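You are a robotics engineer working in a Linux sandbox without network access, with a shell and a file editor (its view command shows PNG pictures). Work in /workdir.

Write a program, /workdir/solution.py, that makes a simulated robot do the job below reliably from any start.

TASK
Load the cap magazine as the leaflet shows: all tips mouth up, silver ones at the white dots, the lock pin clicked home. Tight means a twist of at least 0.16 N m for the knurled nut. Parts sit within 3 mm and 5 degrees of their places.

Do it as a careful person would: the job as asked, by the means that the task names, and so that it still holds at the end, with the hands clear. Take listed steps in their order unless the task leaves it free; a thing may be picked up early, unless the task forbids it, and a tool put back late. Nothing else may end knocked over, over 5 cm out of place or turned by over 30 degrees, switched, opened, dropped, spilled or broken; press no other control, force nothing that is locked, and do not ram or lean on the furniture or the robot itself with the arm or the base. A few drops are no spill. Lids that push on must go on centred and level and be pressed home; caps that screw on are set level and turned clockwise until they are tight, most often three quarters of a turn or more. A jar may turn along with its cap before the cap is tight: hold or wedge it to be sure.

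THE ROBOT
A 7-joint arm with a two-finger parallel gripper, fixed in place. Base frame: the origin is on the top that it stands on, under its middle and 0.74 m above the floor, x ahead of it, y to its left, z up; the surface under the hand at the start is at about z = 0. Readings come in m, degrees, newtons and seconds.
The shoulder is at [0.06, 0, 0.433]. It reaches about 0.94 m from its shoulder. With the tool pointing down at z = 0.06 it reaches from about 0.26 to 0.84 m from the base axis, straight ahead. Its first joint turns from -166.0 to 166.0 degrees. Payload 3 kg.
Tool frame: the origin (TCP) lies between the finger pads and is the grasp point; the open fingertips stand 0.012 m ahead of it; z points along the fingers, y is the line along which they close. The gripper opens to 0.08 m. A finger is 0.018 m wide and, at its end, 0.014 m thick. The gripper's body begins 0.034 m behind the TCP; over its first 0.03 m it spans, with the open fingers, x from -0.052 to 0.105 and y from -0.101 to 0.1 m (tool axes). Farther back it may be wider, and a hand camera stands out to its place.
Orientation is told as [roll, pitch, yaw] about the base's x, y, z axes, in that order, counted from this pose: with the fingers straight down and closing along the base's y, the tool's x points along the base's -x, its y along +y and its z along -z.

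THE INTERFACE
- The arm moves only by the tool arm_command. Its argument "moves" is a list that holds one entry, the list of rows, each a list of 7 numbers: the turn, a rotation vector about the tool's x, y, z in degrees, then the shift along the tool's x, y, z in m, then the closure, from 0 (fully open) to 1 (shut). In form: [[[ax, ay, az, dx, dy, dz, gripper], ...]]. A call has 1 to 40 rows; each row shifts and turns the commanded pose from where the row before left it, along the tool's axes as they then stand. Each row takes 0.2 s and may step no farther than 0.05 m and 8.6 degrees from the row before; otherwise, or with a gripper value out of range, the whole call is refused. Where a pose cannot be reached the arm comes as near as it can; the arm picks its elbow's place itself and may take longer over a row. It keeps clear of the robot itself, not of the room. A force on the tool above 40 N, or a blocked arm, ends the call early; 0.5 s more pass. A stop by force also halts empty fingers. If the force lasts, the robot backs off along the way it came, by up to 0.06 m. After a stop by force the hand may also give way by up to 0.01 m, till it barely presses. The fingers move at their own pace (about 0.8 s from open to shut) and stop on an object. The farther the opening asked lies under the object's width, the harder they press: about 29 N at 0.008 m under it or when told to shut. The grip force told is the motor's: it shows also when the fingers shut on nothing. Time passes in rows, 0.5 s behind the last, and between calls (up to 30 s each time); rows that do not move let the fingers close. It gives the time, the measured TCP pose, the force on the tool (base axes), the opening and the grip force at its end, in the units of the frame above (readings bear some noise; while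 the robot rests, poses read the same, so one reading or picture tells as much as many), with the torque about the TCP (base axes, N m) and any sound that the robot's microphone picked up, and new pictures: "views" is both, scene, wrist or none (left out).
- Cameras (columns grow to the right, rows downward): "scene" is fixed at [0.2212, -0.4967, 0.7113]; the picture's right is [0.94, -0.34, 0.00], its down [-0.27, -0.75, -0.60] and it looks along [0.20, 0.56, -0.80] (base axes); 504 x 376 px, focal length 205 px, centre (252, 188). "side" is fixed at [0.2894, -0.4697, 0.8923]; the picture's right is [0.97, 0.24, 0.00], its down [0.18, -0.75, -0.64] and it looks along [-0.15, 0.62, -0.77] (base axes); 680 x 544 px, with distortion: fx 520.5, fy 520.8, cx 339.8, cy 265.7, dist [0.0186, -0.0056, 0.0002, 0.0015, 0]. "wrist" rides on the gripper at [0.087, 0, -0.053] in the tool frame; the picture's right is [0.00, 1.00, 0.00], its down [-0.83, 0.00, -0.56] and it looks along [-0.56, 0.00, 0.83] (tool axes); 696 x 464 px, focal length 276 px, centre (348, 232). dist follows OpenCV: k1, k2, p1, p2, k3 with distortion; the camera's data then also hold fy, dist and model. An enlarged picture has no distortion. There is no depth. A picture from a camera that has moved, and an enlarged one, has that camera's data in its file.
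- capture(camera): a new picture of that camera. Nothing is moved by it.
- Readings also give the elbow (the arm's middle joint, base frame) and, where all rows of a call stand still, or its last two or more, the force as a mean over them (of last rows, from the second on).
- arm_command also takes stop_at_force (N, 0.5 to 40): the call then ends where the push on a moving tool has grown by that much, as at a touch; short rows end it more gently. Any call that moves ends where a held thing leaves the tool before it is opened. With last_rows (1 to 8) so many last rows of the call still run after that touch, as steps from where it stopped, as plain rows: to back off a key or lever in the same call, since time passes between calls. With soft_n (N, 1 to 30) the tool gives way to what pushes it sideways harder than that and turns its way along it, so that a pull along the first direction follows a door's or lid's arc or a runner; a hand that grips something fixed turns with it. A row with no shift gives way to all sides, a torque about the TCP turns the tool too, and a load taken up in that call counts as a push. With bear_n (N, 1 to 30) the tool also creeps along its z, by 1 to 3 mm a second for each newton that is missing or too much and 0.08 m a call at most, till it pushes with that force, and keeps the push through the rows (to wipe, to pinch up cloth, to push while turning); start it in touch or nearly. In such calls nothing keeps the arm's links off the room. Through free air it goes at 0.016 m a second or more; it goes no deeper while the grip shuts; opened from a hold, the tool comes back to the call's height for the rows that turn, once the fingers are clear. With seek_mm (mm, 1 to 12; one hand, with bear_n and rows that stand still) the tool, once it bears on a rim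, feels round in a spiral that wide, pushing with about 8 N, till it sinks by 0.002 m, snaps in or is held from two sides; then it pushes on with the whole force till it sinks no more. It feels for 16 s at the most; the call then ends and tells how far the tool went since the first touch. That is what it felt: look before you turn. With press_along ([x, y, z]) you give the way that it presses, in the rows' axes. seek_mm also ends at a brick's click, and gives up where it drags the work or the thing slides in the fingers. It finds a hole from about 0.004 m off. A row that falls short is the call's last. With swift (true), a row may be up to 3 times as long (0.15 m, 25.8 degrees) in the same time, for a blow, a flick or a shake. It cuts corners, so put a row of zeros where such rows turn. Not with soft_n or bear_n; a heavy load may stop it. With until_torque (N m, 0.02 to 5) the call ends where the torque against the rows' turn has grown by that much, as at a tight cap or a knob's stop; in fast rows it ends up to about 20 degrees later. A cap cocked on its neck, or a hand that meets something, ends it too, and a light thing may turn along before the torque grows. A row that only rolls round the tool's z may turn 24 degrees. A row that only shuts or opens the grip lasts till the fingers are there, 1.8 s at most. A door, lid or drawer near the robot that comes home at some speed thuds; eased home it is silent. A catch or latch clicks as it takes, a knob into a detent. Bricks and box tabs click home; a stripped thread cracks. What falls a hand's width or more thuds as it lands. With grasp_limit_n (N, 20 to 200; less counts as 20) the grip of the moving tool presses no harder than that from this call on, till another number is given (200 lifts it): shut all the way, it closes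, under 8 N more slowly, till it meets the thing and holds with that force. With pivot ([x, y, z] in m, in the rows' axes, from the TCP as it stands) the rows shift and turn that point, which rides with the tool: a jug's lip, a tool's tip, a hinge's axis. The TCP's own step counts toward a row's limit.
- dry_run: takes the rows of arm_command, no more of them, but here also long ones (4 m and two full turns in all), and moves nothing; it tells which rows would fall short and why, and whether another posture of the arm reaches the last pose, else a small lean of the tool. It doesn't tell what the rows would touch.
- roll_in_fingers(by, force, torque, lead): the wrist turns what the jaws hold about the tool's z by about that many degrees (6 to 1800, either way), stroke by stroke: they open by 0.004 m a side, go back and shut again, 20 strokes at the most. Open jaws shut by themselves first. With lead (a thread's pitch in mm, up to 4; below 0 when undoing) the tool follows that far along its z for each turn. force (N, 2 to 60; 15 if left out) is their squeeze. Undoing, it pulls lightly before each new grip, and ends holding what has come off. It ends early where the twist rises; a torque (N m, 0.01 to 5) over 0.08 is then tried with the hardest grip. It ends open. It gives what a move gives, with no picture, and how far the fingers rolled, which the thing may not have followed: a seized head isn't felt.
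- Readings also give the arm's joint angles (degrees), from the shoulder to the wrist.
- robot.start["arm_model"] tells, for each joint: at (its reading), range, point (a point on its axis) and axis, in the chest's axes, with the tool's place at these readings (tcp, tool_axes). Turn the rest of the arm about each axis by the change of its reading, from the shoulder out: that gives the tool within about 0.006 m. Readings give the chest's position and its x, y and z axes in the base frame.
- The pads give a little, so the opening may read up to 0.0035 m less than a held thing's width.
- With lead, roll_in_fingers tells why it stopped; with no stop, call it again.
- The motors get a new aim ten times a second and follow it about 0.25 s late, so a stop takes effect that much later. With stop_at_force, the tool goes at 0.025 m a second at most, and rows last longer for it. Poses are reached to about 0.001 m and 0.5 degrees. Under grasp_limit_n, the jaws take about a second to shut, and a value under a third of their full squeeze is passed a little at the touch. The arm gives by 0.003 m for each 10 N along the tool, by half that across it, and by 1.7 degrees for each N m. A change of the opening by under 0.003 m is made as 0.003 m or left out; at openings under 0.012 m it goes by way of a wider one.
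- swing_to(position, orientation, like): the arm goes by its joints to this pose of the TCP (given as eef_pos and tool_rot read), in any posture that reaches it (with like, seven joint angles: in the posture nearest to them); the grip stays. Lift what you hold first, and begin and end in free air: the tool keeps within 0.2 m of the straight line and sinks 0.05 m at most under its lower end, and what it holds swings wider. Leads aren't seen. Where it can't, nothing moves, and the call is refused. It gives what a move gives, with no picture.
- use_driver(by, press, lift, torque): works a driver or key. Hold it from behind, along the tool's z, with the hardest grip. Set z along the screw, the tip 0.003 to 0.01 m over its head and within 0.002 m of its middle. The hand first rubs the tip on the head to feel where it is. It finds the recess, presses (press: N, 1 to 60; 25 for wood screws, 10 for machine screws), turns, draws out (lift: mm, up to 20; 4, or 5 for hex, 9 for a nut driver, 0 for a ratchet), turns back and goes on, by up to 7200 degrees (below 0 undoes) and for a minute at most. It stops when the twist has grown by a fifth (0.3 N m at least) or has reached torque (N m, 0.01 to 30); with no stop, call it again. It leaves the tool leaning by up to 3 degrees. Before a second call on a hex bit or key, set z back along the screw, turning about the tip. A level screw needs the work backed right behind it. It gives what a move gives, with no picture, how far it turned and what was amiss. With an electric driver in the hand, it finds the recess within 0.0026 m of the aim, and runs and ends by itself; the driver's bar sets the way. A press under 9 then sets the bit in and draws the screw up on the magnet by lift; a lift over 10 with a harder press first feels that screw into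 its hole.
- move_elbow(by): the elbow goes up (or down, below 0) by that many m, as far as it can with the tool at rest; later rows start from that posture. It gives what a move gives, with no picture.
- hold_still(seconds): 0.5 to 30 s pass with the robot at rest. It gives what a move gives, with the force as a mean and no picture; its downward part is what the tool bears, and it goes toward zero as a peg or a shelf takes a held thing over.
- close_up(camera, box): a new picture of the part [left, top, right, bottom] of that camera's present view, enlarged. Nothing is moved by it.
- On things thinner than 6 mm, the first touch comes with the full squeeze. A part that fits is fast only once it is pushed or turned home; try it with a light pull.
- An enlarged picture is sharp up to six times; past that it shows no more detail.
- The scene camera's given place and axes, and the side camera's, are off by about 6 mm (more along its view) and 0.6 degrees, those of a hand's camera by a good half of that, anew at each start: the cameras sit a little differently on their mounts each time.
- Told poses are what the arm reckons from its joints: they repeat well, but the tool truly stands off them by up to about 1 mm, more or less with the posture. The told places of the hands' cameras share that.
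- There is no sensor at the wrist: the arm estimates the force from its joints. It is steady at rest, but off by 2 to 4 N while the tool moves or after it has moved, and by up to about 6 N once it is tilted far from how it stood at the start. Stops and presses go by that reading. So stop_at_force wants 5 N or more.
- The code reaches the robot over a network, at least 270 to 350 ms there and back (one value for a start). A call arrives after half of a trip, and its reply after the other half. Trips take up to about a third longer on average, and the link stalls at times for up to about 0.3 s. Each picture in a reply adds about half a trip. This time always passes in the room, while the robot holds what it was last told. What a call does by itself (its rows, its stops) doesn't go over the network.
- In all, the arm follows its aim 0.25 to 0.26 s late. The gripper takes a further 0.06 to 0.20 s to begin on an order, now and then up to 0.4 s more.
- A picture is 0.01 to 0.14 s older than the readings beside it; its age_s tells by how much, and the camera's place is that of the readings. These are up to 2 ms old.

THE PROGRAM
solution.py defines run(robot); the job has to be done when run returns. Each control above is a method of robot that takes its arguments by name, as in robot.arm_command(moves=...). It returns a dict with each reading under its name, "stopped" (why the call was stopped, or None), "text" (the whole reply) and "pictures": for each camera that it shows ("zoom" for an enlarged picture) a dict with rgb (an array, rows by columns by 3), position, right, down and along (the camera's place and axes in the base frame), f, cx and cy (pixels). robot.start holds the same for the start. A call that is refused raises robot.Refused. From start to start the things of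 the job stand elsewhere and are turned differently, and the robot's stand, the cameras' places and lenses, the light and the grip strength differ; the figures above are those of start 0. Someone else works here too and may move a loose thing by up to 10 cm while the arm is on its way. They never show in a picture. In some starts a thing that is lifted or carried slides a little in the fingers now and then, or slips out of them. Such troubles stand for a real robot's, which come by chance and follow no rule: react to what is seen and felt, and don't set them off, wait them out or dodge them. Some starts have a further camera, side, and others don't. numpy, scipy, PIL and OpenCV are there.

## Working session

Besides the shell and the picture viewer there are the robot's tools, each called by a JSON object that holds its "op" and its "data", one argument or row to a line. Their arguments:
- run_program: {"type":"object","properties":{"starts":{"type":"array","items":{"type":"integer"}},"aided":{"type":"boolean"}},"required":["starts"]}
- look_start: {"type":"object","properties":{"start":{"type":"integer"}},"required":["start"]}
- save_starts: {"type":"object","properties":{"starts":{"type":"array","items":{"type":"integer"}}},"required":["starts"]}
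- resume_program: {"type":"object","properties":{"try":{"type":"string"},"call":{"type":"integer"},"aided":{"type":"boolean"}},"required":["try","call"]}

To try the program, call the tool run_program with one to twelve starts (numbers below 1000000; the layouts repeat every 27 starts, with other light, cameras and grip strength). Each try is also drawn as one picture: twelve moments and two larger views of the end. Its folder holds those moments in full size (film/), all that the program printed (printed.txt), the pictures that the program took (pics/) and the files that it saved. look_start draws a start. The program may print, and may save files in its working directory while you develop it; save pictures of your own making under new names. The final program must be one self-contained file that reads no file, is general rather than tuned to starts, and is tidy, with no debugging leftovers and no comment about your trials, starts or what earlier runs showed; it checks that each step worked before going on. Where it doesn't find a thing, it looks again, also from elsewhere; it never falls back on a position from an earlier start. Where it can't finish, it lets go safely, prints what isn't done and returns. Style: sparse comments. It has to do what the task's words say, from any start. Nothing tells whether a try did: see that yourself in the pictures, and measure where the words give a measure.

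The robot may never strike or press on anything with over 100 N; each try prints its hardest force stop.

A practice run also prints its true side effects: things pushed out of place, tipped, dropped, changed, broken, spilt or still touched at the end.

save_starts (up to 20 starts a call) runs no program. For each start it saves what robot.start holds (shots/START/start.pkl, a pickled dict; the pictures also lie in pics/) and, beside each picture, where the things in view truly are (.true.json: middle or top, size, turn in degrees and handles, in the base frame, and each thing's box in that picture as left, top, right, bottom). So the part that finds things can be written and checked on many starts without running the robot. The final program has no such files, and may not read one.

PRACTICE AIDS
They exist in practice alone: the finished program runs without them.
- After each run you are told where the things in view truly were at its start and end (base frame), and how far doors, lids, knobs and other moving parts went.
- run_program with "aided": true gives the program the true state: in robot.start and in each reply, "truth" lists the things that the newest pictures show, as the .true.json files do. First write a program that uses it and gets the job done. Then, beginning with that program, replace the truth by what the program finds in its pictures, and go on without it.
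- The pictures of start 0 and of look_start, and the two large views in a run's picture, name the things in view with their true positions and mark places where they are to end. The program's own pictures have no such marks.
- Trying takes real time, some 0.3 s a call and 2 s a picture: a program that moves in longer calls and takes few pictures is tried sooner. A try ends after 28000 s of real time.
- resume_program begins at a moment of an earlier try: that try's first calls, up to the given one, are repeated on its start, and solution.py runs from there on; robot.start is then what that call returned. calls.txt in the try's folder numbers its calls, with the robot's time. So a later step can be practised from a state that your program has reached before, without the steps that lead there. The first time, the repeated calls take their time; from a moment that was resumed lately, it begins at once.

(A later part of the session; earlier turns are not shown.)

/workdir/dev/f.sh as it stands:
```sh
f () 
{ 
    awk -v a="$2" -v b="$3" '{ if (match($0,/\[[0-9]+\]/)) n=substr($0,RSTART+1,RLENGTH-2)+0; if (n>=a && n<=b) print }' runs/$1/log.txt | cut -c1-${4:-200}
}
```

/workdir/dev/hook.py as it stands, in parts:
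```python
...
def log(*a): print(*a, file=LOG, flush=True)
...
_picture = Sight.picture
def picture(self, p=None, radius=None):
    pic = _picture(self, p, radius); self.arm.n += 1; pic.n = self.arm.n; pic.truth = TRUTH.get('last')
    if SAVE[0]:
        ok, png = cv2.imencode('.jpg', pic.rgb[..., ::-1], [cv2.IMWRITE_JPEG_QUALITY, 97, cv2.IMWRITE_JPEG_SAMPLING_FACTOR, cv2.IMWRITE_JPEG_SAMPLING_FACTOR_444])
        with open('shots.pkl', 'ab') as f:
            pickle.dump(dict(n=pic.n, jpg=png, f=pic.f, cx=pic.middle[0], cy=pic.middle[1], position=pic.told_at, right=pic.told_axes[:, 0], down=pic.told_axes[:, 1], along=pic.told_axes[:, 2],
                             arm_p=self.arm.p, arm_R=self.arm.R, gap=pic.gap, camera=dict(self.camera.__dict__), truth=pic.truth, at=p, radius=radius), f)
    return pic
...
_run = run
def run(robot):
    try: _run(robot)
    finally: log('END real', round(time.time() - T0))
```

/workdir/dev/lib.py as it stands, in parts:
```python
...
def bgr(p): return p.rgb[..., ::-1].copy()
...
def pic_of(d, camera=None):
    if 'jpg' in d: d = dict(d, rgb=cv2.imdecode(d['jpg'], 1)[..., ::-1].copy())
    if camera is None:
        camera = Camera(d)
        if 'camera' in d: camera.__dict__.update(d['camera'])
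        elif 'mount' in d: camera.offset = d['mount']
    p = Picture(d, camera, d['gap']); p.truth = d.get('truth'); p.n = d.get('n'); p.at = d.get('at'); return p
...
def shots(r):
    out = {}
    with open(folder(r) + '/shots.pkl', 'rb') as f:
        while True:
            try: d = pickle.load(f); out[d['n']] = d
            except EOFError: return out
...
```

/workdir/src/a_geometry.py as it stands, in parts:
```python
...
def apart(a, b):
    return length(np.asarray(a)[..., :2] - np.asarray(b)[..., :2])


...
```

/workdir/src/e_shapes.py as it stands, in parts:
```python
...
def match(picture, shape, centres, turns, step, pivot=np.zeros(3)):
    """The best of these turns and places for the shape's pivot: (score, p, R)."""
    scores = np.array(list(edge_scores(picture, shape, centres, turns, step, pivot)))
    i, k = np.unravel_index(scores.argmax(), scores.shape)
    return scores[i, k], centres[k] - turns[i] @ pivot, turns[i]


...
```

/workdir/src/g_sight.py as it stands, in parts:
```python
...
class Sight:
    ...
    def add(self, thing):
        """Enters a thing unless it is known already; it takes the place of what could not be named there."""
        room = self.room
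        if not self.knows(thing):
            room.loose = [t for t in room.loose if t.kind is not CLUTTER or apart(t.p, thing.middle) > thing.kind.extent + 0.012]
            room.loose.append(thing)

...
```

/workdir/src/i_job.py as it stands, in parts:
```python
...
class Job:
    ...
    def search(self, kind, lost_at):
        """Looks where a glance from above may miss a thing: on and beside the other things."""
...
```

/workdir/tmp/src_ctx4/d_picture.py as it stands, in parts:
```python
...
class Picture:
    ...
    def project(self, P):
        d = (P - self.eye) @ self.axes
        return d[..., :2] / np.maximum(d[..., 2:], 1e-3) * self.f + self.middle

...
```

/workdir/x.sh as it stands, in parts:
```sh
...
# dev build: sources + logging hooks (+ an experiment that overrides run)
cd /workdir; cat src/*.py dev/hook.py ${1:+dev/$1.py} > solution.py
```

```bash
cd /workdir && python3 - <<'E'
s=open('dev/hook.py').read()
s=s.replace("""def picture(self, p=None, radius=None):
""","""class Overtime(BaseException): pass
def picture(self, p=None, radius=None):
    if time.time() - T0 > 1300: raise Overtime
""")
s=s.replace("""    try: _run(robot)
""","""    try: _run(robot)
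    except Overtime: print('OVERTIME')
""")
open('dev/hook.py','w').write(s)
E
. dev/f.sh; f 047_start83 492 612 200 | grep -v "^  fit.* q0\.[0-3]\|-> nothing" | head -90
```

```text
  TROUBLE in take[492]: the copper tip slipped out of the fingers
  TROUBLE in install[492]: the copper tip slipped out of the fingers
take_stock[492] t705.1 real378
inspect[493] t706.6 real378
drift[495] t709.7 real380 wheel[274.7, 300.0, 26.0]
  fit[496] wheel pitch0 q0.85 [274.8, 300.1, 26.0] yaw-91.1 tint [-0.66  0.48 -0.04] | pocket wheel d0.2 yaw-91.0 tilt0 z0.026
  -> [0.1, 0.3, 1.5] q0.79
seated[496] t709.7 real380 silver tip[288.3, 255.0, 26.0]
  fit[497] tip pitch0 q0.89 [289.0, 254.7, 26.0] yaw0.0 tint [ 0.36  0.38 -0.  ] | silver tip d0.3 yaw0.0 tilt0 z0.026
  -> [289.0, 254.7, 26.0] yaw0.0 q0.89
seated[497] t709.7 real381 silver tip[313.2, 326.9, 26.0]
  fit[498] tip pitch0 q0.93 [313.1, 327.1, 26.0] yaw0.0 tint [ 0.35  0.44 -0.02] | silver tip d0.1 yaw168.0 tilt0 z0.026
  -> [313.1, 327.1, 26.0] yaw0.0 q0.93
seated[498] t709.7 real382 silver tip[290.0, 344.4, 26.0]
  fit[499] tip pitch0 q0.91 [290.0, 344.7, 26.0] yaw0.0 tint [ 0.37  0.44 -0.02] | silver tip d0.3 yaw66.0 tilt0 z0.026
  -> [290.0, 344.7, 26.0] yaw0.0 q0.91
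seated[499] t709.7 real383 silver tip[227.7, 300.9, 26.0]
  fit[500] tip pitch0 q0.78 [228.0, 300.8, 26.0] yaw0.0 tint [ 0.45  0.44 -0.01] | silver tip d1.0 yaw-35.0 tilt0 z0.026
  -> [228.0, 300.8, 26.0] yaw0.0 q0.78
seated[500] t709.7 real383 copper tip[312.1, 271.6, 26.0]
  fit[501] tip pitch0 q0.52 [310.5, 273.1, 26.0] yaw0.0 tint [-1.06  2.88  0.04] | silver tip d28.1 yaw0.0 tilt0 z0.026
  -> NOT SEEN q0.52
seated[501] t709.7 real384 copper tip[321.6, 299.1, 26.0]
  fit[502] tip pitch0 q0.90 [322.3, 299.4, 26.0] yaw0.0 tint [-0.25  1.72 -0.05] | copper tip d0.9 yaw-20.0 tilt0 z0.026
  -> [322.3, 299.4, 26.0] yaw0.0 q0.90
seated[502] t709.7 real384 copper tip[261.0, 344.9, 26.0]
  fit[503] tip pitch0 q0.92 [260.8, 344.9, 26.0] yaw0.0 tint [ 0.03  1.64 -0.03] | copper tip d0.2 yaw-10.0 tilt0 z0.026
  -> [260.8, 344.9, 26.0] yaw0.0 q0.92
seated[503] t709.7 real385 copper tip[237.2, 328.3, 26.0]
  fit[504] tip pitch0 q0.90 [237.7, 328.6, 26.0] yaw0.0 tint [-0.34  1.85 -0.07] | copper tip d0.5 yaw-35.0 tilt0 z0.026
  -> [237.7, 328.6, 26.0] yaw0.0 q0.90
seated[504] t709.7 real386 copper tip[236.1, 273.1, 26.0]
  fit[505] tip pitch0 q0.82 [236.2, 273.6, 26.0] yaw0.0 tint [-0.15  1.98 -0.06] | copper tip d0.9 yaw-47.0 tilt0 z0.026
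  -> [236.2, 273.6, 26.0] yaw0.0 q0.82
seated[505] t709.7 real387 copper tip[259.3, 255.6, 26.0]
  fit[506] tip pitch0 q0.91 [259.4, 255.3, 26.0] yaw0.0 tint [0.02 1.66 0.  ] | copper tip d0.7 yaw141.0 tilt0 z0.026
  -> [259.4, 255.3, 26.0] yaw0.0 q0.91
survey[506] real387
scan[508] t720.4 real389
identify[509] t720.4 real390 [237.2, 619.2, 12.0] 
  fit[510] long block pitch0 q0.98 [259.2, 619.6, 0.0] yaw-90.0 tint [-0.46  0.39 -0.04] | copper tip block d0.9 yaw-90.0 tilt0 z0.0
  fit[510] square block pitch0 q0.74 [239.1, 619.6, 0.0] yaw-0.0 tint [-0.43  0.39 -0.04] | copper tip block d20.9 yaw-90.0 tilt0 z0.0
  -> long block
  fit[511] tip pitch0 q0.47 [218.7, 638.7, 4.0] yaw0.0 tint [-1.01  0.43 -0.03] | copper tip block d45.4 yaw-90.0 tilt0 z0.0
  fit[511] tip pitch0 q0.45 [257.4, 639.1, 4.0] yaw0.0 tint [-1.04  0.42 -0.03] | copper tip block d19.3 yaw-90.0 tilt0 z0.0
  fit[511] tip pitch0 q0.49 [296.3, 639.4, 4.0] yaw0.0 tint [-1.07  0.42 -0.04] | copper tip block d41.2 yaw-90.0 tilt0 z0.0
  fit[511] tip pitch0 q0.44 [218.8, 600.9, 4.0] yaw0.0 tint [-0.93  0.43 -0.04] | copper tip block d45.4 yaw-90.0 tilt0 z0.0
  fit[511] tip pitch0 q0.48 [257.4, 600.6, 4.0] yaw0.0 tint [-0.96  0.43 -0.04] | copper tip block d19.6 yaw-90.0 tilt0 z0.0
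  fit[511] tip pitch0 q0.43 [296.4, 600.5, 4.0] yaw0.0 tint [-1.05  0.42 -0.04] | copper tip block d41.3 yaw-90.0 tilt0 z0.0
identify[511] t720.4 real392 [486.2, 536.7, 12.0] 
  fit[512] silver tip pitch90 q0.49 [482.7, 529.4, 8.0] yaw64.5 tint [-0.81  0.42 -0.06] | knurled nut d4.1 yaw36.0 tilt0 z0.0
  fit[512] nut pitch0 q0.71 [486.9, 536.6, 0.0] yaw0.0 tint [-0.86  0.42 -0.06] | knurled nut d1.2 yaw36.0 tilt0 z0.0
  -> nut
scan[514] t727.7 real395
identify[515] t727.7 real396 [248.5, 112.9, 12.0] 
  fit[516] cover pitch0 q0.99 [249.8, 109.4, 0.0] yaw-160.0 tint [ 0.14  0.29 -0.02] | drum cover d13.5 yaw-160.0 tilt0 z0.0
  -> cover
identify[516] t727.7 real397 [203.5, -49.1, 12.0] 
  fit[517] square block pitch0 q0.79 [204.5, -48.5, 0.0] yaw1.0 tint [-0.41  0.37 -0.03] | drum cover d156.9 yaw-160.0 tilt0 z0.0
  fit[517] pin block pitch0 q0.47 [188.4, -59.8, 0.0] yaw0.7 tint [-0.42  0.37 -0.03] | drum cover d171.8 yaw-160.0 tilt0 z0.0
  -> square block
identify[517] t727.7 real398 [361.0, 127.9, 12.0] 
  fit[518] pin block pitch0 q0.99 [359.8, 129.5, 0.0] yaw0.0 tint [-0.32  0.36 -0.03] | pin block d0.5 yaw-90.0 tilt0 z0.0
  -> pin block
identify[518] t727.7 real399 [385.0, 193.9, 12.0] 
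  fit[519] silver tip pitch90 q0.73 [393.5, 204.2, 8.0] yaw-125.3 tint [-0.24  1.74 -0.53] | lock pin d10.3 yaw-35.0 tilt90 z-0.002
  fit[519] pin pitch90 q0.84 [391.2, 201.3, 8.0] yaw-124.7 tint [-0.26  1.76 -0.55] | lock pin d10.1 yaw-35.0 tilt90 z-0.002
  -> pin
scan[521] t734.8 real401
  fit[523] tip pitch0 q0.54 [185.0, -66.7, 4.0] yaw0.0 tint [-0.85  0.41 -0.03] | coated tip block d27.3 yaw-89.0 tilt0 z0.0
  fit[523] tip pitch0 q0.51 [184.3, -27.5, 4.0] yaw0.0 tint [-0.89  0.41 -0.03] | coated tip block d29.1 yaw-89.0 tilt0 z0.0
  fit[523] tip pitch0 q0.58 [224.5, -64.9, 4.0] yaw0.0 tint [-0.71  0.41 -0.03] | coated tip block d25.8 yaw-89.0 tilt0 z0.0
  fit[523] tip pitch0 q0.49 [224.0, -26.2, 4.0] yaw0.0 tint [-0.73  0.41 -0.03] | coated tip block d28.9 yaw-89.0 tilt0 z0.0
scan[525] t739.0 real403
  fit[527] tip pitch0 q0.43 [185.6, -65.7, 4.0] yaw0.0 tint [-0.87  0.42 -0.04] | coated tip block d26.2 yaw-89.0 tilt0 z0.0
  fit[527] tip pitch0 q0.45 [184.6, -27.4, 4.0] yaw0.0 tint [-0.97  0.42 -0.04] | coated tip block d29.0 yaw-89.0 tilt0 z0.0
  fit[527] tip pitch0 q0.52 [224.5, -64.8, 4.0] yaw0.0 tint [-0.74  0.42 -0.04] | coated tip block d25.7 yaw-89.0 tilt0 z0.0
  fit[527] tip pitch0 q0.53 [224.1, -26.2, 4.0] yaw0.0 tint [-0.84  0.42 -0.04] | coated tip block d29.0 yaw-89.0 tilt0 z0.0
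scan[529] t744.8 real406
scan[532] t749.3 real409
scan[536] t754.1 real411
  fit[538] tip pitch0 q0.41 [263.2, 639.5, 4.0] yaw0.0 tint [-1.12  0.41 -0.04] | copper tip block d19.7 yaw-90.0 tilt0 z0.0
  fit[538] tip pitch0 q0.47 [302.2, 639.5, 4.0] yaw0.0 tint [-1.1   0.41 -0.04] | copper tip block d46.5 yaw-90.0 tilt0 z0.0
  fit[538] tip pitch0 q0.42 [263.0, 600.2, 4.0] yaw0.0 tint [-1.1   0.41 -0.04] | copper tip block d20.1 yaw-90.0 tilt0 z0.0
  fit[538] tip pitch0 q0.43 [302.1, 600.5, 4.0] yaw0.0 tint [-1.07  0.41 -0.04] | copper tip block d46.4 yaw-90.0 tilt0 z0.0
scan[541] t761.1 real414
scan[545] t766.2 real417
scan[548] t770.9 real419
  fit[550] tip pitch0 q0.43 [219.4, 643.0, 4.0] yaw0.0 tint [-1.06  0.41 -0.04] | copper tip block d46.6 yaw-90.0 tilt0 z0.0
  fit[550] tip pitch0 q0.46 [258.1, 642.9, 4.0] yaw0.0 tint [-1.05  0.41 -0.04] | copper tip block d23.0 yaw-90.0 tilt0 z0.0
```

```bash
cd /workdir && cat tmp/v2.py; python3 - <<'E'
exec(open('/workdir/dev/lib.py').read())
S=shots('047_start83'); last=None
for n in sorted(S):
    if 470<n<780:
        t=[(t['name'][:6],t['centre'],t['tilt']) for t in S[n]['truth'] or [] if (t['name']=='copper tip' and t['centre'][2]!=0.038) or t['name']=='lock pin']
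        if t and t!=last: print(n,t); last=t
E
. dev/f.sh; f 047_start83 551 612 200 | grep -v "^  fit.* q0\.[0-3]\|-> nothing\|tip pitch0 q0.4" | head -40
```

```text
exec(open('/workdir/dev/lib.py').read())
S=shots(sys.argv[1]); ns=[int(x) for x in sys.argv[3:]]
ims=[]
for n in ns:
    n=min(S,key=lambda k:abs(k-n-0.1)); p=pic_of(S[n]); im=bgr(p); cv2.putText(im,str(n),(5,25),0,0.9,(0,255,255),2); ims.append(cv2.resize(im,(522,348),interpolation=cv2.INTER_AREA))
    for t in (p.truth or []):
        if any(w in t['name'] for w in sys.argv[2].split(',')): print(n,t['name'],t['centre'],t['yaw'],t['tilt'],t['foot_top_z'])
while len(ims)%min(3,len(ims)): ims.append(0*ims[0])
c=min(3,len(ims))
cv2.imwrite('/workdir/tmp/o.png',np.vstack([np.hstack(ims[i:i+c]) for i in range(0,len(ims),c)]))
471 [('lock p', [0.39, 0.204, 0.008], 90)]
496 [('copper', [0.433, 0.243, 0.008], 90), ('lock p', [0.392, 0.202, 0.008], 90)]
scan[554] t781.4 real424
  missing ['copper tip'] loose 6 offset [-2.99  0.46 -1.25 -0.55  0.1   0.19] at [86.2, 0.2, -53.5]
search[556] t781.4 real425 copper tip [313.2, 272.7, 119.4]
study[556] t781.4 real425 copper tip [313.2, 272.7, 12.0] 0.05
locate[566] t797.0 real431  copper tip [313.2, 272.7, 12.0] 0.05
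  -> NOTHING q [0.3  0.26 0.2  0.47 0.19 0.27 0.02 0.25 0.33 0.45 0.28 0.37 0.25 0.22 0.32 0.21]
study[566] t797.0 real439 copper tip [329.8, 230.1, 20.0] 0.055
locate[576] t819.9 real447  copper tip [329.8, 230.1, 20.0] 0.055
  -> NOTHING q [0.34 0.54 0.21 0.3  0.23 0.51 0.07 0.11 0.29 0.17 0.52 0.16 0.18 0.29 0.19 0.07]
study[576] t819.9 real456 copper tip [274.7, 300.0, 32.0] 0.07
locate[585] t839.9 real464  copper tip [274.7, 300.0, 32.0] 0.07
  -> NOTHING q [0.35 0.61 0.   0.47 0.38 0.56 0.04 0.67 0.45 0.64 0.28 0.45 0.38 0.77 0.14 0.26]
study[585] t839.9 real477 copper tip [329.5, 370.1, 20.0] 0.055
locate[594] t866.0 real485  copper tip [329.5, 370.1, 20.0] 0.055
  -> NOTHING q [0.37 0.56 0.22 0.38 0.34 0.74 0.14 0.21 0.42 0.44 0.68 0.27 0.25 0.21 0.55 0.19]
study[594] t866.0 real492 copper tip [219.8, 229.8, 20.0] 0.055
locate[604] t888.4 real500  copper tip [219.8, 229.8, 20.0] 0.055
  -> copper tip [225.6, 279.6, 63.9] axis [ 0.52 -0.3  -0.8 ] q [0.9  0.31 0.32 0.25 0.51 0.18 0.46 0.48 0.27 0.6  0.31 0.21 0.22 0.44 0.45 0.39 0.32 0.54 0.29 0.13 0.41 0.49]
install[604] t888.4 real510 copper tip[312.1, 271.6, 26.0]
take[604] t888.4 real515 copper tip[225.6, 279.6, 63.9] 
grasp[604] t888.4 real515 copper tip[225.6, 279.6, 63.9] 
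  come[605] to [225.8, 279.4, 68.7] yaw-194 tilt35 cost59 way [0.0, 0.0, 35.0] q [ 79.  15.  -9. 156. -67.  37. -35.]
  fit[609] copper tip pitch143 q0.45 [229.1, 282.5, 63.9] yaw136.7 tint [-0.64  1.68 -0.05] | copper tip d3.8 yaw-47.0 tilt0 z0.026
  TROUBLE in grasp[610]: the copper tip is no longer where it was
  TROUBLE in take[610]: the copper tip is no longer where it was
  TROUBLE in install[610]: the copper tip is no longer where it was
take_stock[610] t910.4 real520
inspect[612] t913.3 real521
```

```bash
cd /workdir && python3 - <<'E'
exec(open('/workdir/dev/lib.py').read())
S=shots('047_start83'); ims=[]
tip=np.array([0.433,0.243,0.008])
for n in sorted(S):
    if 506<n<556 and S[n]['at'] is None:
        p=pic_of(S[n]); im=bgr(p); uv=p.project(tip[None])[0]
        cv2.circle(im,tuple(uv.astype(int)),16,(0,255,0),1); cv2.putText(im,str(n),(5,25),0,0.9,(0,255,255),2); ims.append(im)
print(len(ims))
cv2.imwrite('/workdir/tmp/o.png',np.vstack([np.hstack(ims[0:2]),np.hstack(ims[2:4])]))
E
```

```text
11
```

View /workdir/tmp/o.png

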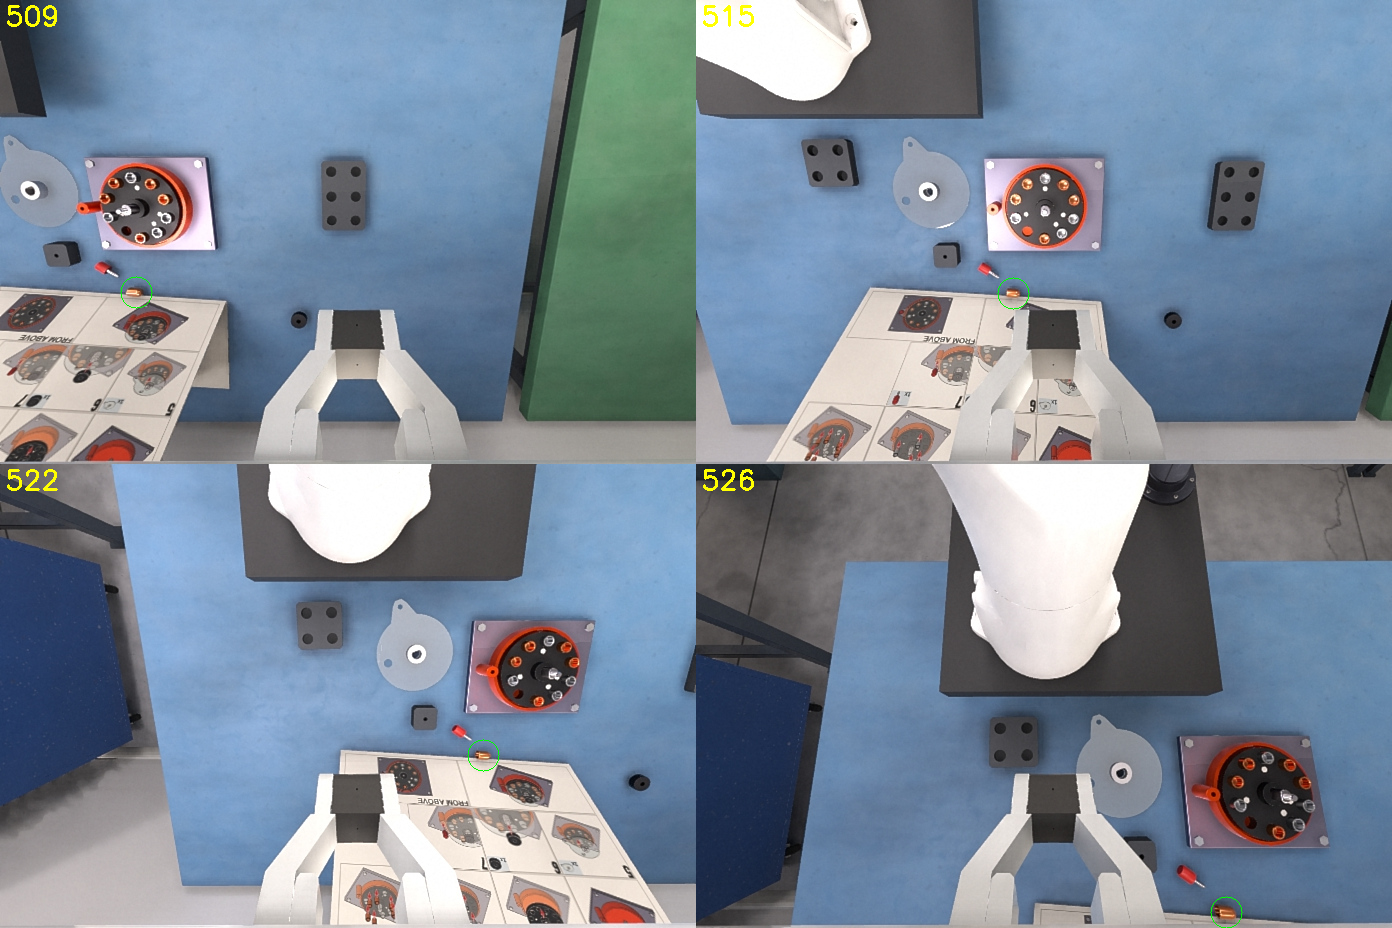

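```bash
cd /workdir && . dev/f.sh; f 047_start93 198 207 220 | head; python3 - <<'E'
exec(open('/workdir/dev/lib.py').read())
S=shots('047_start93'); last=None
for n in sorted(S):
    if 150<n<900:
        t=[(t['centre'],t['tilt']) for t in S[n]['truth'] or [] if (t['name']=='silver tip' and t['centre'][2]!=0.038)]
        if t and t!=last: print(n,t); last=t
E
f 047_start93 640 660 200 | tail -12; python3 tmp/v2.py 047_start93 zzz 203 204 657 656 222 232
```

```text
install[198] t287.2 real165 silver tip[227.5, 300.2, 26.0]
take[198] t287.2 real168 silver tip[178.4, -21.5, 0.0] 
grasp[198] t287.2 real168 silver tip[178.4, -21.5, 0.0] 
  come[199] to [180.1, -21.2, 29.5] yaw-170 tilt-29 cost124 way [60.0, 0.0, 35.0] q [  22.   44.  -25.  140. -157.  -31.  -35.]
  fit[204] silver tip pitch0 q0.21 [169.2, -25.8, 0.0] yaw0.0 tint [ 0.08 -0.01  0.  ] | silver tip d73.8 yaw141.0 tilt90 z-0.001
  TROUBLE in grasp[205]: the silver tip is no longer where it was
  TROUBLE in take[205]: the silver tip is no longer where it was
  TROUBLE in install[205]: the silver tip is no longer where it was
take_stock[205] t302.5 real173
inspect[207] t305.4 real173
151 [([0.18, -0.022, 0.012], 0), ([0.24, 0.0, 0.016], 0), ([0.348, 0.082, 0.076], 0)]
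157 [([0.18, -0.022, 0.012], 0), ([0.24, 0.0, 0.016], 0), ([0.312, 0.327, 0.11], 2)]
160 [([0.18, -0.022, 0.012], 0), ([0.24, 0.0, 0.016], 0), ([0.312, 0.327, 0.075], 2)]
167 [([0.18, -0.022, 0.012], 0), ([0.24, 0.0, 0.016], 0)]
182 [([0.18, -0.022, 0.012], 0), ([0.24, 0.0, 0.08], 0)]
187 [([0.18, -0.022, 0.012], 0), ([0.289, 0.345, 0.11], 1)]
190 [([0.18, -0.022, 0.012], 0), ([0.289, 0.345, 0.075], 1)]
197 [([0.18, -0.022, 0.012], 0)]
204 [([0.128, -0.087, 0.008], 90)]
locate[652] t1100.4 real752  silver tip [329.3, 229.9, 20.0] 0.055
  -> silver tip [328.5, 211.0, 11.3] axis [1.   0.   0.05] q [0.29 0.4  0.35 0.8  0.1  0.2  0.37 0.73 0.27 0.2  0.29 0.63 0.16 0.15 0.41 0.41 0.37 0.51 0.06 0.   0.   0.18]
install[652] t1100.4 real759 silver tip[227.5, 300.2, 26.0]
take[652] t1100.4 real763 silver tip[328.5, 211.0, 11.3] 
grasp[652] t1100.4 real763 silver tip[328.5, 211.0, 11.3] 
  come[653] to [347.5, 211.0, 25.9] yaw0 tilt0 cost22 way [0.0, 0.0, 35.0] q [ 36.  25.  -0. 158.  -1.  -3.  37.]
  fit[657] silver tip pitch87 q0.28 [322.2, 209.6, 11.3] yaw3.9 tint [-0.01  0.43 -0.1 ] | silver tip d64.1 yaw102.0 tilt0 z0.026
  TROUBLE in grasp[658]: the silver tip is no longer where it was
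  TROUBLE in take[658]: the silver tip is no longer where it was
  TROUBLE in install[658]: the silver tip is no longer where it was
take_stock[658] t1121.5 real768
inspect[660] t1124.3 real768
```

View /workdir/tmp/o.png

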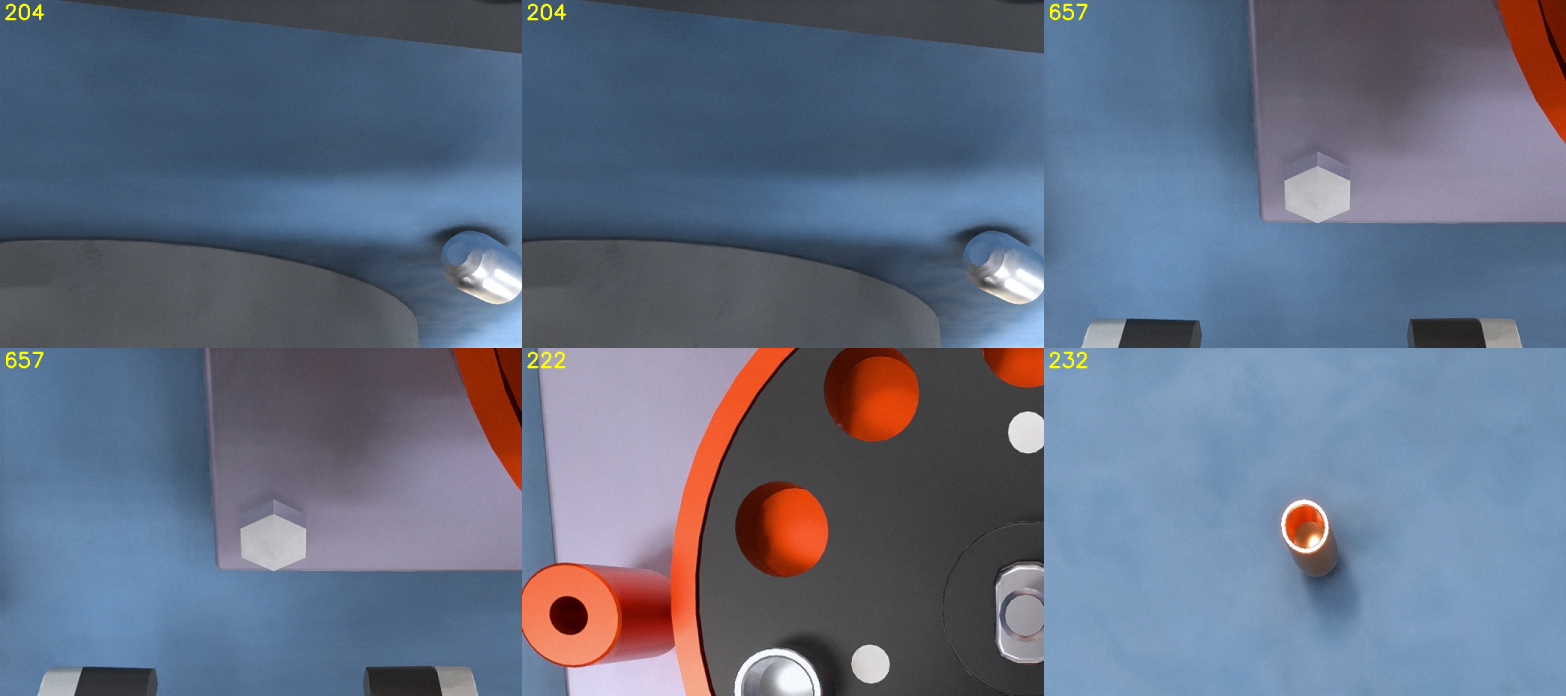

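```bash
cd /workdir && cat > tmp/mv.py <<'E'
exec(open('/workdir/dev/lib.py').read())
import re
for d in sorted(glob.glob('/workdir/runs/0[2345]*_start*')):
    try: L=open(d+'/log.txt').read().split('\n')
    except Exception: continue
    ev=[i for i,l in enumerate(L) if re.search(r'TROUBLE in (take|grasp).*(no longer|shifted|not gripped)',l)]
    if not ev: continue
    try: S=shots(d.split('/')[-1])
    except Exception: continue
    seen=set()
    for i in ev[:6]:
        n=int(re.search(r'\[(\d+)\]',L[i])[1])
        if n in seen: continue
        seen.add(n)
        j=max(k for k in range(i) if L[k].startswith('take['))
        n0=int(re.search(r'\[(\d+)\]',L[j])[1]); p=np.array(eval(re.findall(r'\[[-\d., ]+,[-\d., ]+\]',L[j])[0]))/1000; name=re.search(r'real\d+ ([a-z ]+)',L[j])[1]
        def near(ns):
            return [(t['centre'],t['tilt']) for k in ns for t in S[k]['truth'] or [] if name in t['name'] and 'block' not in t['name'] and apart(np.array(t['centre']),p)<0.2]
        b=near([k for k in sorted(S) if k<=n0]); b=[x for x in b if apart(np.array(x[0]),p)<0.02]
        a=near([k for k in sorted(S) if n-14<=k<=n+60 and k>n0]); old=[x[0] for x in near([k for k in sorted(S) if k<=n0])]
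        a=[x for x in a if x[0] not in old]
        if b and a: print(d[-12:],n,name,b[-1],'->',a[0],round(apart(np.array(a[0][0]),np.array(b[-1][0]))*1000),'then',a[-1] if a[-1]!=a[0] else '')
E
python3 tmp/mv.py
```

```text
/027_start15 146 silver tip ([0.373, 0.01, 0.012], 0) -> ([0.332, 0.06, 0.009], 80) 65 then ([0.33, 0.062, 0.008], 90)
s/027_start5 94 silver tip ([0.421, -0.003, 0.012], 0) -> ([0.403, 0.061, 0.008], 90) 66 then 
/030_start23 184 silver tip ([0.809, 0.386, 0.016], 0) -> ([0.811, 0.387, 0.095], 2) 2 then 
/030_start24 157 silver tip ([0.24, 0.1, 0.016], 0) -> ([0.24, 0.1, 0.095], 1) 0 then ([0.259, 0.008, 0.091], 0)
/030_start24 195 silver tip ([0.26, 0.008, 0.012], 0) -> ([0.259, 0.008, 0.091], 0) 1 then 
s/030_start5 151 silver tip ([0.322, -0.016, 0.012], 0) -> ([0.391, -0.033, 0.008], 90) 71 then 
s/031_start0 192 silver tip ([0.158, -0.121, 0.012], 0) -> ([0.19, -0.2, 0.008], 90) 85 then ([0.189, -0.199, 0.073], 90)
/031_start24 166 silver tip ([0.24, 0.1, 0.016], 0) -> ([0.241, 0.1, 0.08], 2) 1 then ([0.26, 0.007, 0.076], 0)
/031_start24 206 silver tip ([0.26, 0.008, 0.012], 0) -> ([0.26, 0.007, 0.076], 0) 1 then 
/031_start24 331 copper tip ([0.144, 0.746, 0.012], 0) -> ([0.112, 0.83, 0.008], 90) 90 then 
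/031_start24 522 copper tip ([0.099, 0.369, 0.008], 90) -> ([0.098, 0.369, 0.072], 90) 1 then ([0.237, 0.428, 0.038], 0)
/031_start24 615 cover ([0.212, 0.211, 0.009], 0) -> ([0.224, 0.21, 0.009], 0) 12 then 
s/033_start2 103 silver tip ([0.366, 0.006, 0.012], 0) -> ([0.297, 0.005, 0.008], 90) 69 then 
s/033_start6 463 copper tip ([0.086, 0.57, 0.012], 0) -> ([0.114, 0.531, 0.012], 0) 48 then 
s/036_start0 142 silver tip ([0.224, -0.204, 0.012], 0) -> ([0.146, -0.192, 0.008], 90) 79 then 
/036_start12 422 copper tip ([0.393, 0.67, 0.012], 0) -> ([0.438, 0.716, 0.008], 90) 64 then 
s/036_start4 62 wheel ([0.515, 0.301, 0.013], 0) -> ([0.581, 0.278, 0.013], 0) 70 then 
s/036_start4 195 silver tip ([0.269, -0.127, 0.016], 0) -> ([0.269, -0.127, 0.081], 2) 0 then 
s/036_start8 424 copper tip ([0.138, 0.622, 0.012], 0) -> ([0.151, 0.689, 0.008], 90) 68 then ([0.151, 0.689, 0.073], 90)
s/036_start8 838 pin ([0.475, -0.225, 0.044], 89) -> ([0.474, -0.234, 0.008], 90) 9 then ([0.473, -0.234, 0.073], 89)
/044_start17 96 silver tip ([0.307, -0.18, 0.012], 0) -> ([0.285, -0.11, 0.008], 90) 73 then 
/044_start19 97 silver tip ([0.318, -0.246, 0.012], 0) -> ([0.336, -0.173, 0.008], 90) 75 then 
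/046_start67 239 silver tip ([0.101, -0.141, 0.012], 0) -> ([0.02, -0.162, 0.008], 90) 84 then 
/046_start67 324 silver tip ([0.168, -0.31, 0.049], 88) -> ([0.187, -0.317, 0.008], 90) 20 then 
/047_start85 327 copper tip ([0.56, 0.414, 0.012], 0) -> ([0.469, 0.436, 0.008], 90) 94 then 
/047_start89 368 silver tip ([0.483, -0.208, 0.042], 90) -> ([0.492, -0.199, 0.008], 90) 13 then ([0.491, -0.199, 0.073], 90)
/047_start90 62 wheel ([0.391, 0.517, 0.013], 0) -> ([0.425, 0.47, 0.013], 0) 58 then 
/047_start93 205 silver tip ([0.18, -0.022, 0.012], 0) -> ([0.128, -0.087, 0.008], 90) 83 then 
```

```bash
cd /workdir && . dev/f.sh; f 047_start90 100 200 210 | grep -v "identify\|-> nothing\|^scan" | tail -62
```

```text
  -> [-0.2, 0.3, -0.6] q0.56
  hold[136] wheel moved [0.0, 0.0, -0.1] turned [0.1 0.  0.1] now [0.2, -0.0, 14.1] q0.83/0.83 gap 29.4
sink[143] t180.7 real125 [274.5, 299.7, 52.3]   0.003
  -> True
let_go[145] t186.4 real129 
seated[147] t189.7 real130 wheel[274.4, 300.1, 25.4]
  fit[148] wheel pitch0 q0.80 [275.0, 299.9, 25.4] yaw-90.6 tint [-0.88  0.52 -0.06] | pocket wheel d0.1 yaw-90.0 tilt0 z0.026
  -> [275.0, 299.9, 25.4] yaw-90.6 q0.82
install[149] t191.9 real131 silver tip[288.7, 254.9, 26.0]
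take[149] t191.9 real133 silver tip[368.6, 39.0, 0.0] 
grasp[149] t191.9 real133 silver tip[368.6, 39.0, 0.0] 
  come[150] to [368.6, 39.0, 27.1] yaw0 tilt0 cost18 way [0.0, 0.0, 35.0] q [  7.  23.   0. 166.   0.  -9.   7.]
  fit[154] silver tip pitch0 q0.89 [369.2, 40.6, 0.0] yaw0.0 tint [-0.17  0.4  -0.02] | silver tip d0.9 yaw-4.0 tilt0 z0.0
  hold[162] silver tip moved [-0.3, -0.1, 0.2] turned [ 0.   1.2 -0. ] now [0.1, -0.1, 14.4] q0.80/0.80 gap 14.6
  come[162] to [288.5, 254.8, 54.6] yaw80 tilt-1 cost18 way [0.0, 0.0, 35.0] q [ 45.  16.   2. 164.  -1.  -1. -32.]
drift[165] t215.9 real144 wheel[274.6, 299.8, 26.0]
  fit[166] wheel pitch0 q0.71 [275.1, 299.7, 26.0] yaw-90.6 tint [-1.04  0.5  -0.06] | pocket wheel d0.3 yaw-90.0 tilt0 z0.026
  -> [0.5, 0.1, -0.2] q0.71
  hold[169] silver tip moved [0.4, -0.1, -0.6] turned [ 0. -2.  0.] now [0.5, -0.2, 13.8] q0.77/0.80 gap 14.6
sink[176] t229.1 real151 [289.6, 255.6, 54.5]   0.003
  -> True
let_go[178] t233.4 real153 
seated[180] t236.3 real154 silver tip[289.1, 255.0, 25.8]
  fit[181] tip pitch0 q0.87 [288.8, 255.1, 25.8] yaw0.0 tint [-0.26  0.77 -0.1 ] | silver tip d0.2 yaw76.0 tilt0 z0.026
  -> [288.8, 255.1, 25.8] yaw0.0 q0.87
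  TROUBLE in install[182]: the silver tip is not seen in its place
take_stock[182] t238.5 real156
inspect[184] t241.3 real156
drift[186] t245.1 real157 wheel[274.6, 299.8, 26.0]
  fit[187] wheel pitch0 q0.92 [275.1, 300.2, 26.0] yaw-90.5 tint [-0.76  0.58 -0.06] | pocket wheel d0.3 yaw-90.0 tilt0 z0.026
  -> [0.5, 0.5, 0.1] q0.91
seated[187] t245.1 real158 silver tip[288.7, 255.0, 26.0]
  fit[188] tip pitch0 q0.92 [289.0, 255.2, 26.0] yaw0.0 tint [ 0.31  0.76 -0.08] | silver tip d0.2 yaw76.0 tilt0 z0.026
  -> [289.0, 255.2, 26.0] yaw0.0 q0.92
seated[188] t245.1 real159 silver tip[312.9, 327.1, 26.0]
  fit[189] tip pitch0 q0.57 [311.4, 326.1, 26.0] yaw0.0 tint [-1.32  3.27 -0.05] | pocket wheel d44.8 yaw-90.0 tilt0 z0.026
  -> NOT SEEN q0.57
seated[189] t245.1 real160 silver tip[289.5, 344.3, 26.0]
  fit[190] tip pitch0 q0.65 [289.3, 342.6, 26.0] yaw0.0 tint [-1.15  3.06  0.08] | pocket wheel d44.9 yaw-90.0 tilt0 z0.026
  -> NOT SEEN q0.65
seated[190] t245.1 real161 silver tip[227.6, 300.2, 26.0]
  fit[191] tip pitch0 q0.52 [230.3, 300.6, 26.0] yaw0.0 tint [-1.1   3.47  0.08] | pocket wheel d44.7 yaw-90.0 tilt0 z0.026
  -> NOT SEEN q0.52
seated[191] t245.1 real161 copper tip[312.4, 271.8, 26.0]
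  fit[192] tip pitch0 q0.55 [311.1, 273.5, 26.0] yaw0.0 tint [-1.43  3.33 -0.1 ] | silver tip d28.8 yaw76.0 tilt0 z0.026
  -> NOT SEEN q0.55
seated[192] t245.1 real162 copper tip[321.6, 299.4, 26.0]
  fit[193] tip pitch0 q0.60 [320.1, 299.8, 26.0] yaw0.0 tint [-1.32  2.97  0.01] | pocket wheel d45.1 yaw-90.0 tilt0 z0.026
  -> NOT SEEN q0.60
seated[193] t245.1 real163 copper tip[260.5, 344.6, 26.0]
  fit[194] tip pitch0 q0.63 [261.4, 343.0, 26.0] yaw0.0 tint [-1.07  3.11  0.1 ] | pocket wheel d45.1 yaw-90.0 tilt0 z0.026
  -> NOT SEEN q0.63
seated[194] t245.1 real164 copper tip[236.8, 327.7, 26.0]
  fit[195] tip pitch0 q0.63 [238.9, 326.9, 26.0] yaw0.0 tint [-1.21  3.38  0.02] | pocket wheel d45.0 yaw-90.0 tilt0 z0.026
  -> NOT SEEN q0.63
seated[195] t245.1 real165 copper tip[236.3, 272.5, 26.0]
  fit[196] tip pitch0 q0.58 [238.6, 274.2, 26.0] yaw0.0 tint [-0.98  3.51  0.12] | pocket wheel d44.7 yaw-90.0 tilt0 z0.026
  -> NOT SEEN q0.58
seated[196] t245.1 real166 copper tip[259.7, 255.2, 26.0]
  fit[197] tip pitch0 q0.55 [260.8, 257.8, 26.0] yaw0.0 tint [-0.58  3.24 -0.13] | silver tip d28.4 yaw76.0 tilt0 z0.026
  -> NOT SEEN q0.55
survey[197] real166
```

```bash
cd /workdir && cat > tmp/tints.py <<'E'
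import glob,re,numpy as np,collections,sys
np.set_printoptions(precision=2,suppress=True,linewidth=170)
G=collections.defaultdict(list)
for d in sorted(glob.glob('/workdir/runs/0[3-9]*_start*')):
    try: L=open(d+'/log.txt').read().split('\n')[:1500]
    except Exception: continue
    for l in L:
        m=re.match(r'  fit\[(\d+)\] (.*?) pitch(\d+) q([\d.]+) \[(.*?)\] yaw\S+ tint \[(.*?)\] \| (.*) d([\d.]+) yaw\S+ tilt(\d+)',l)
        if not m or float(m[4])<0.48 or 'nan' in m[6]: continue
        z=float(m[5].split(',')[2]); k=m[2].replace('silver ','').replace('copper ','')
        right=float(m[8])<(16 if k in('cover','pin') else 3.5)
        where=('lying' if int(m[3])>45 else 'pocket' if z>20 else 'block' if z>2 else 'table') if k=='tip' else ''
        G[k,where,m[7] if right or k!='tip' else 'none',right].append([float(x) for x in m[6].split()]+[float(m[4])])
for key in sorted(G):
    a=np.array(G[key])
    if len(a)>3: print(key,len(a),*[n+str(np.percentile(a[:,i],[0,2,50,98,100])) for i,n in enumerate('bwgq')])
E
python3 tmp/tints.py | grep -v "block', ''"
```

```text
('cover', '', 'drum cover', True) 160 b[0.01 0.04 0.13 0.24 0.27] w[0.25 0.26 0.3  0.38 0.38] g[-0.04 -0.03 -0.02 -0.01 -0.01] q[0.76 0.92 0.98 0.99 0.99]
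('cover', '', 'knurled nut', True) 5 b[0.26 0.27 0.38 0.46 0.46] w[0.43 0.43 0.46 0.52 0.52] g[-0.03 -0.03 -0.01 -0.01 -0.01] q[0.7  0.7  0.79 0.88 0.89]
('cover', '', 'pocket wheel', True) 152 b[-0.85 -0.75  0.2   0.4   0.51] w[0.37 0.41 0.46 0.53 0.59] g[-0.04 -0.04 -0.02 -0.01  0.  ] q[0.48 0.49 0.66 0.87 0.88]
('drum', '', 'copper tip', False) 5 b[-0.74 -0.73 -0.59 -0.25 -0.24] w[2.39 2.45 3.1  3.31 3.33] g[-0.14 -0.14 -0.07  0.21  0.22] q[0.69 0.69 0.89 0.95 0.95]
('drum', '', 'drum cover', False) 7 b[-0.92 -0.91 -0.8  -0.4  -0.39] w[3.08 3.08 3.12 3.29 3.3 ] g[-0.1  -0.09  0.07  0.18  0.18] q[0.53 0.55 0.72 0.9  0.9 ]
('drum', '', 'knurled nut', False) 6 b[-0.79 -0.78 -0.62  0.31  0.38] w[1.19 1.3  2.97 3.19 3.19] g[-0.15 -0.14  0.01  0.16  0.16] q[0.67 0.67 0.78 0.89 0.89]
('drum', '', 'lock pin', False) 17 b[-0.88 -0.86 -0.76  0.23  0.35] w[1.44 1.53 3.08 3.26 3.26] g[-0.15 -0.14  0.1   0.17  0.18] q[0.67 0.67 0.84 0.96 0.96]
('drum', '', 'pocket wheel', False) 5 b[-0.59 -0.59 -0.57 -0.2  -0.19] w[2.47 2.5  3.01 3.05 3.05] g[-0.14 -0.14  0.06  0.08  0.08] q[0.82 0.83 0.94 0.96 0.96]
('drum', '', 'pocket wheel', True) 22 b[-0.98 -0.98 -0.83 -0.7  -0.65] w[1.68 1.82 2.7  3.01 3.01] g[-0.1  -0.09 -0.06 -0.05 -0.05] q[0.48 0.48 0.55 0.59 0.6 ]
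('nut', '', 'knurled nut', True) 193 b[-1.79 -1.47 -1.02 -0.47 -0.19] w[0.29 0.35 0.41 0.45 0.51] g[-0.09 -0.09 -0.06 -0.04 -0.02] q[0.5  0.59 0.72 0.84 0.87]
('pin', '', 'lock pin', True) 243 b[-1.11 -0.91 -0.49 -0.25 -0.19] w[1.36 1.42 1.73 1.89 2.06] g[-0.67 -0.63 -0.57 -0.44 -0.42] q[0.54 0.71 0.79 0.93 0.97]
('tip', 'block', 'copper tip', True) 425 b[-1.23 -1.16 -0.26 -0.03  0.04] w[1.37 1.49 1.91 2.73 2.96] g[-0.09 -0.09 -0.05 -0.01  0.  ] q[0.53 0.74 0.9  0.95 0.96]
('tip', 'block', 'none', False) 644 b[-1.3  -1.14 -0.75 -0.54 -0.27] w[0.38 0.39 0.42 0.56 0.56] g[-0.05 -0.04 -0.03 -0.02 -0.01] q[0.48 0.48 0.52 0.65 0.83]
('tip', 'block', 'silver tip', True) 130 b[-0.93 -0.81  0.08  0.39  0.42] w[0.3  0.33 0.42 0.51 0.56] g[-0.04 -0.04 -0.03 -0.01 -0.01] q[0.55 0.6  0.9  0.97 0.98]
('tip', 'lying', 'copper tip', True) 148 b[-0.61 -0.59 -0.39 -0.06  0.1 ] w[0.85 0.87 1.5  1.69 2.  ] g[-0.08 -0.07 -0.04 -0.03 -0.01] q[0.48 0.48 0.53 0.93 0.95]
('tip', 'lying', 'none', False) 248 b[-1.42 -1.07 -0.4   0.    0.2 ] w[0.29 0.33 1.6  1.81 2.19] g[-0.6  -0.59 -0.27 -0.01  0.  ] q[0.48 0.48 0.57 0.78 0.84]
('tip', 'lying', 'silver tip', True) 147 b[-0.49 -0.48 -0.24  0.32  0.45] w[0.16 0.33 0.41 0.47 0.48] g[-0.04 -0.04 -0.02  0.    0.  ] q[0.48 0.49 0.62 0.88 0.89]
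('tip', 'pocket', 'copper tip', True) 591 b[-1.41 -1.33 -0.33  0.08  0.17] w[1.47 1.61 1.97 3.32 3.56] g[-0.18 -0.13 -0.06  0.    0.01] q[0.48 0.77 0.89 0.94 0.98]
('tip', 'pocket', 'none', False) 604 b[-1.82 -1.46 -1.03 -0.43  0.27] w[0.48 2.64 2.94 3.41 3.51] g[-0.27 -0.16  0.02  0.12  0.17] q[0.48 0.49 0.57 0.66 0.72]
('tip', 'pocket', 'silver tip', True) 650 b[-0.8  -0.56  0.32  0.55  0.6 ] w[0.26 0.33 0.42 0.76 0.82] g[-0.1  -0.09 -0.02  0.    0.05] q[0.63 0.72 0.87 0.94 0.96]
('tip', 'table', 'copper tip', True) 507 b[-0.9  -0.77 -0.39 -0.12 -0.06] w[1.   1.12 1.65 2.7  2.91] g[-0.1  -0.1  -0.06 -0.03  0.  ] q[0.76 0.8  0.89 0.95 0.97]
('tip', 'table', 'none', False) 14 b[-1.14 -1.14 -0.44 -0.12 -0.04] w[0.16 0.2  0.6  2.49 2.67] g[-0.1  -0.09 -0.05  0.    0.  ] q[0.48 0.48 0.54 0.95 0.96]
('tip', 'table', 'silver tip', True) 289 b[-0.76 -0.55 -0.27  0.3   0.44] w[0.   0.09 0.38 0.49 0.5 ] g[-0.04 -0.04 -0.02  0.    0.01] q[0.53 0.67 0.85 0.92 0.95]
('wheel', '', 'pocket wheel', True) 709 b[-1.24 -1.08 -0.69 -0.24  0.42] w[0.37 0.42 0.49 0.57 0.82] g[-0.07 -0.06 -0.04 -0.02  0.  ] q[0.49 0.57 0.8  0.97 0.98]
```

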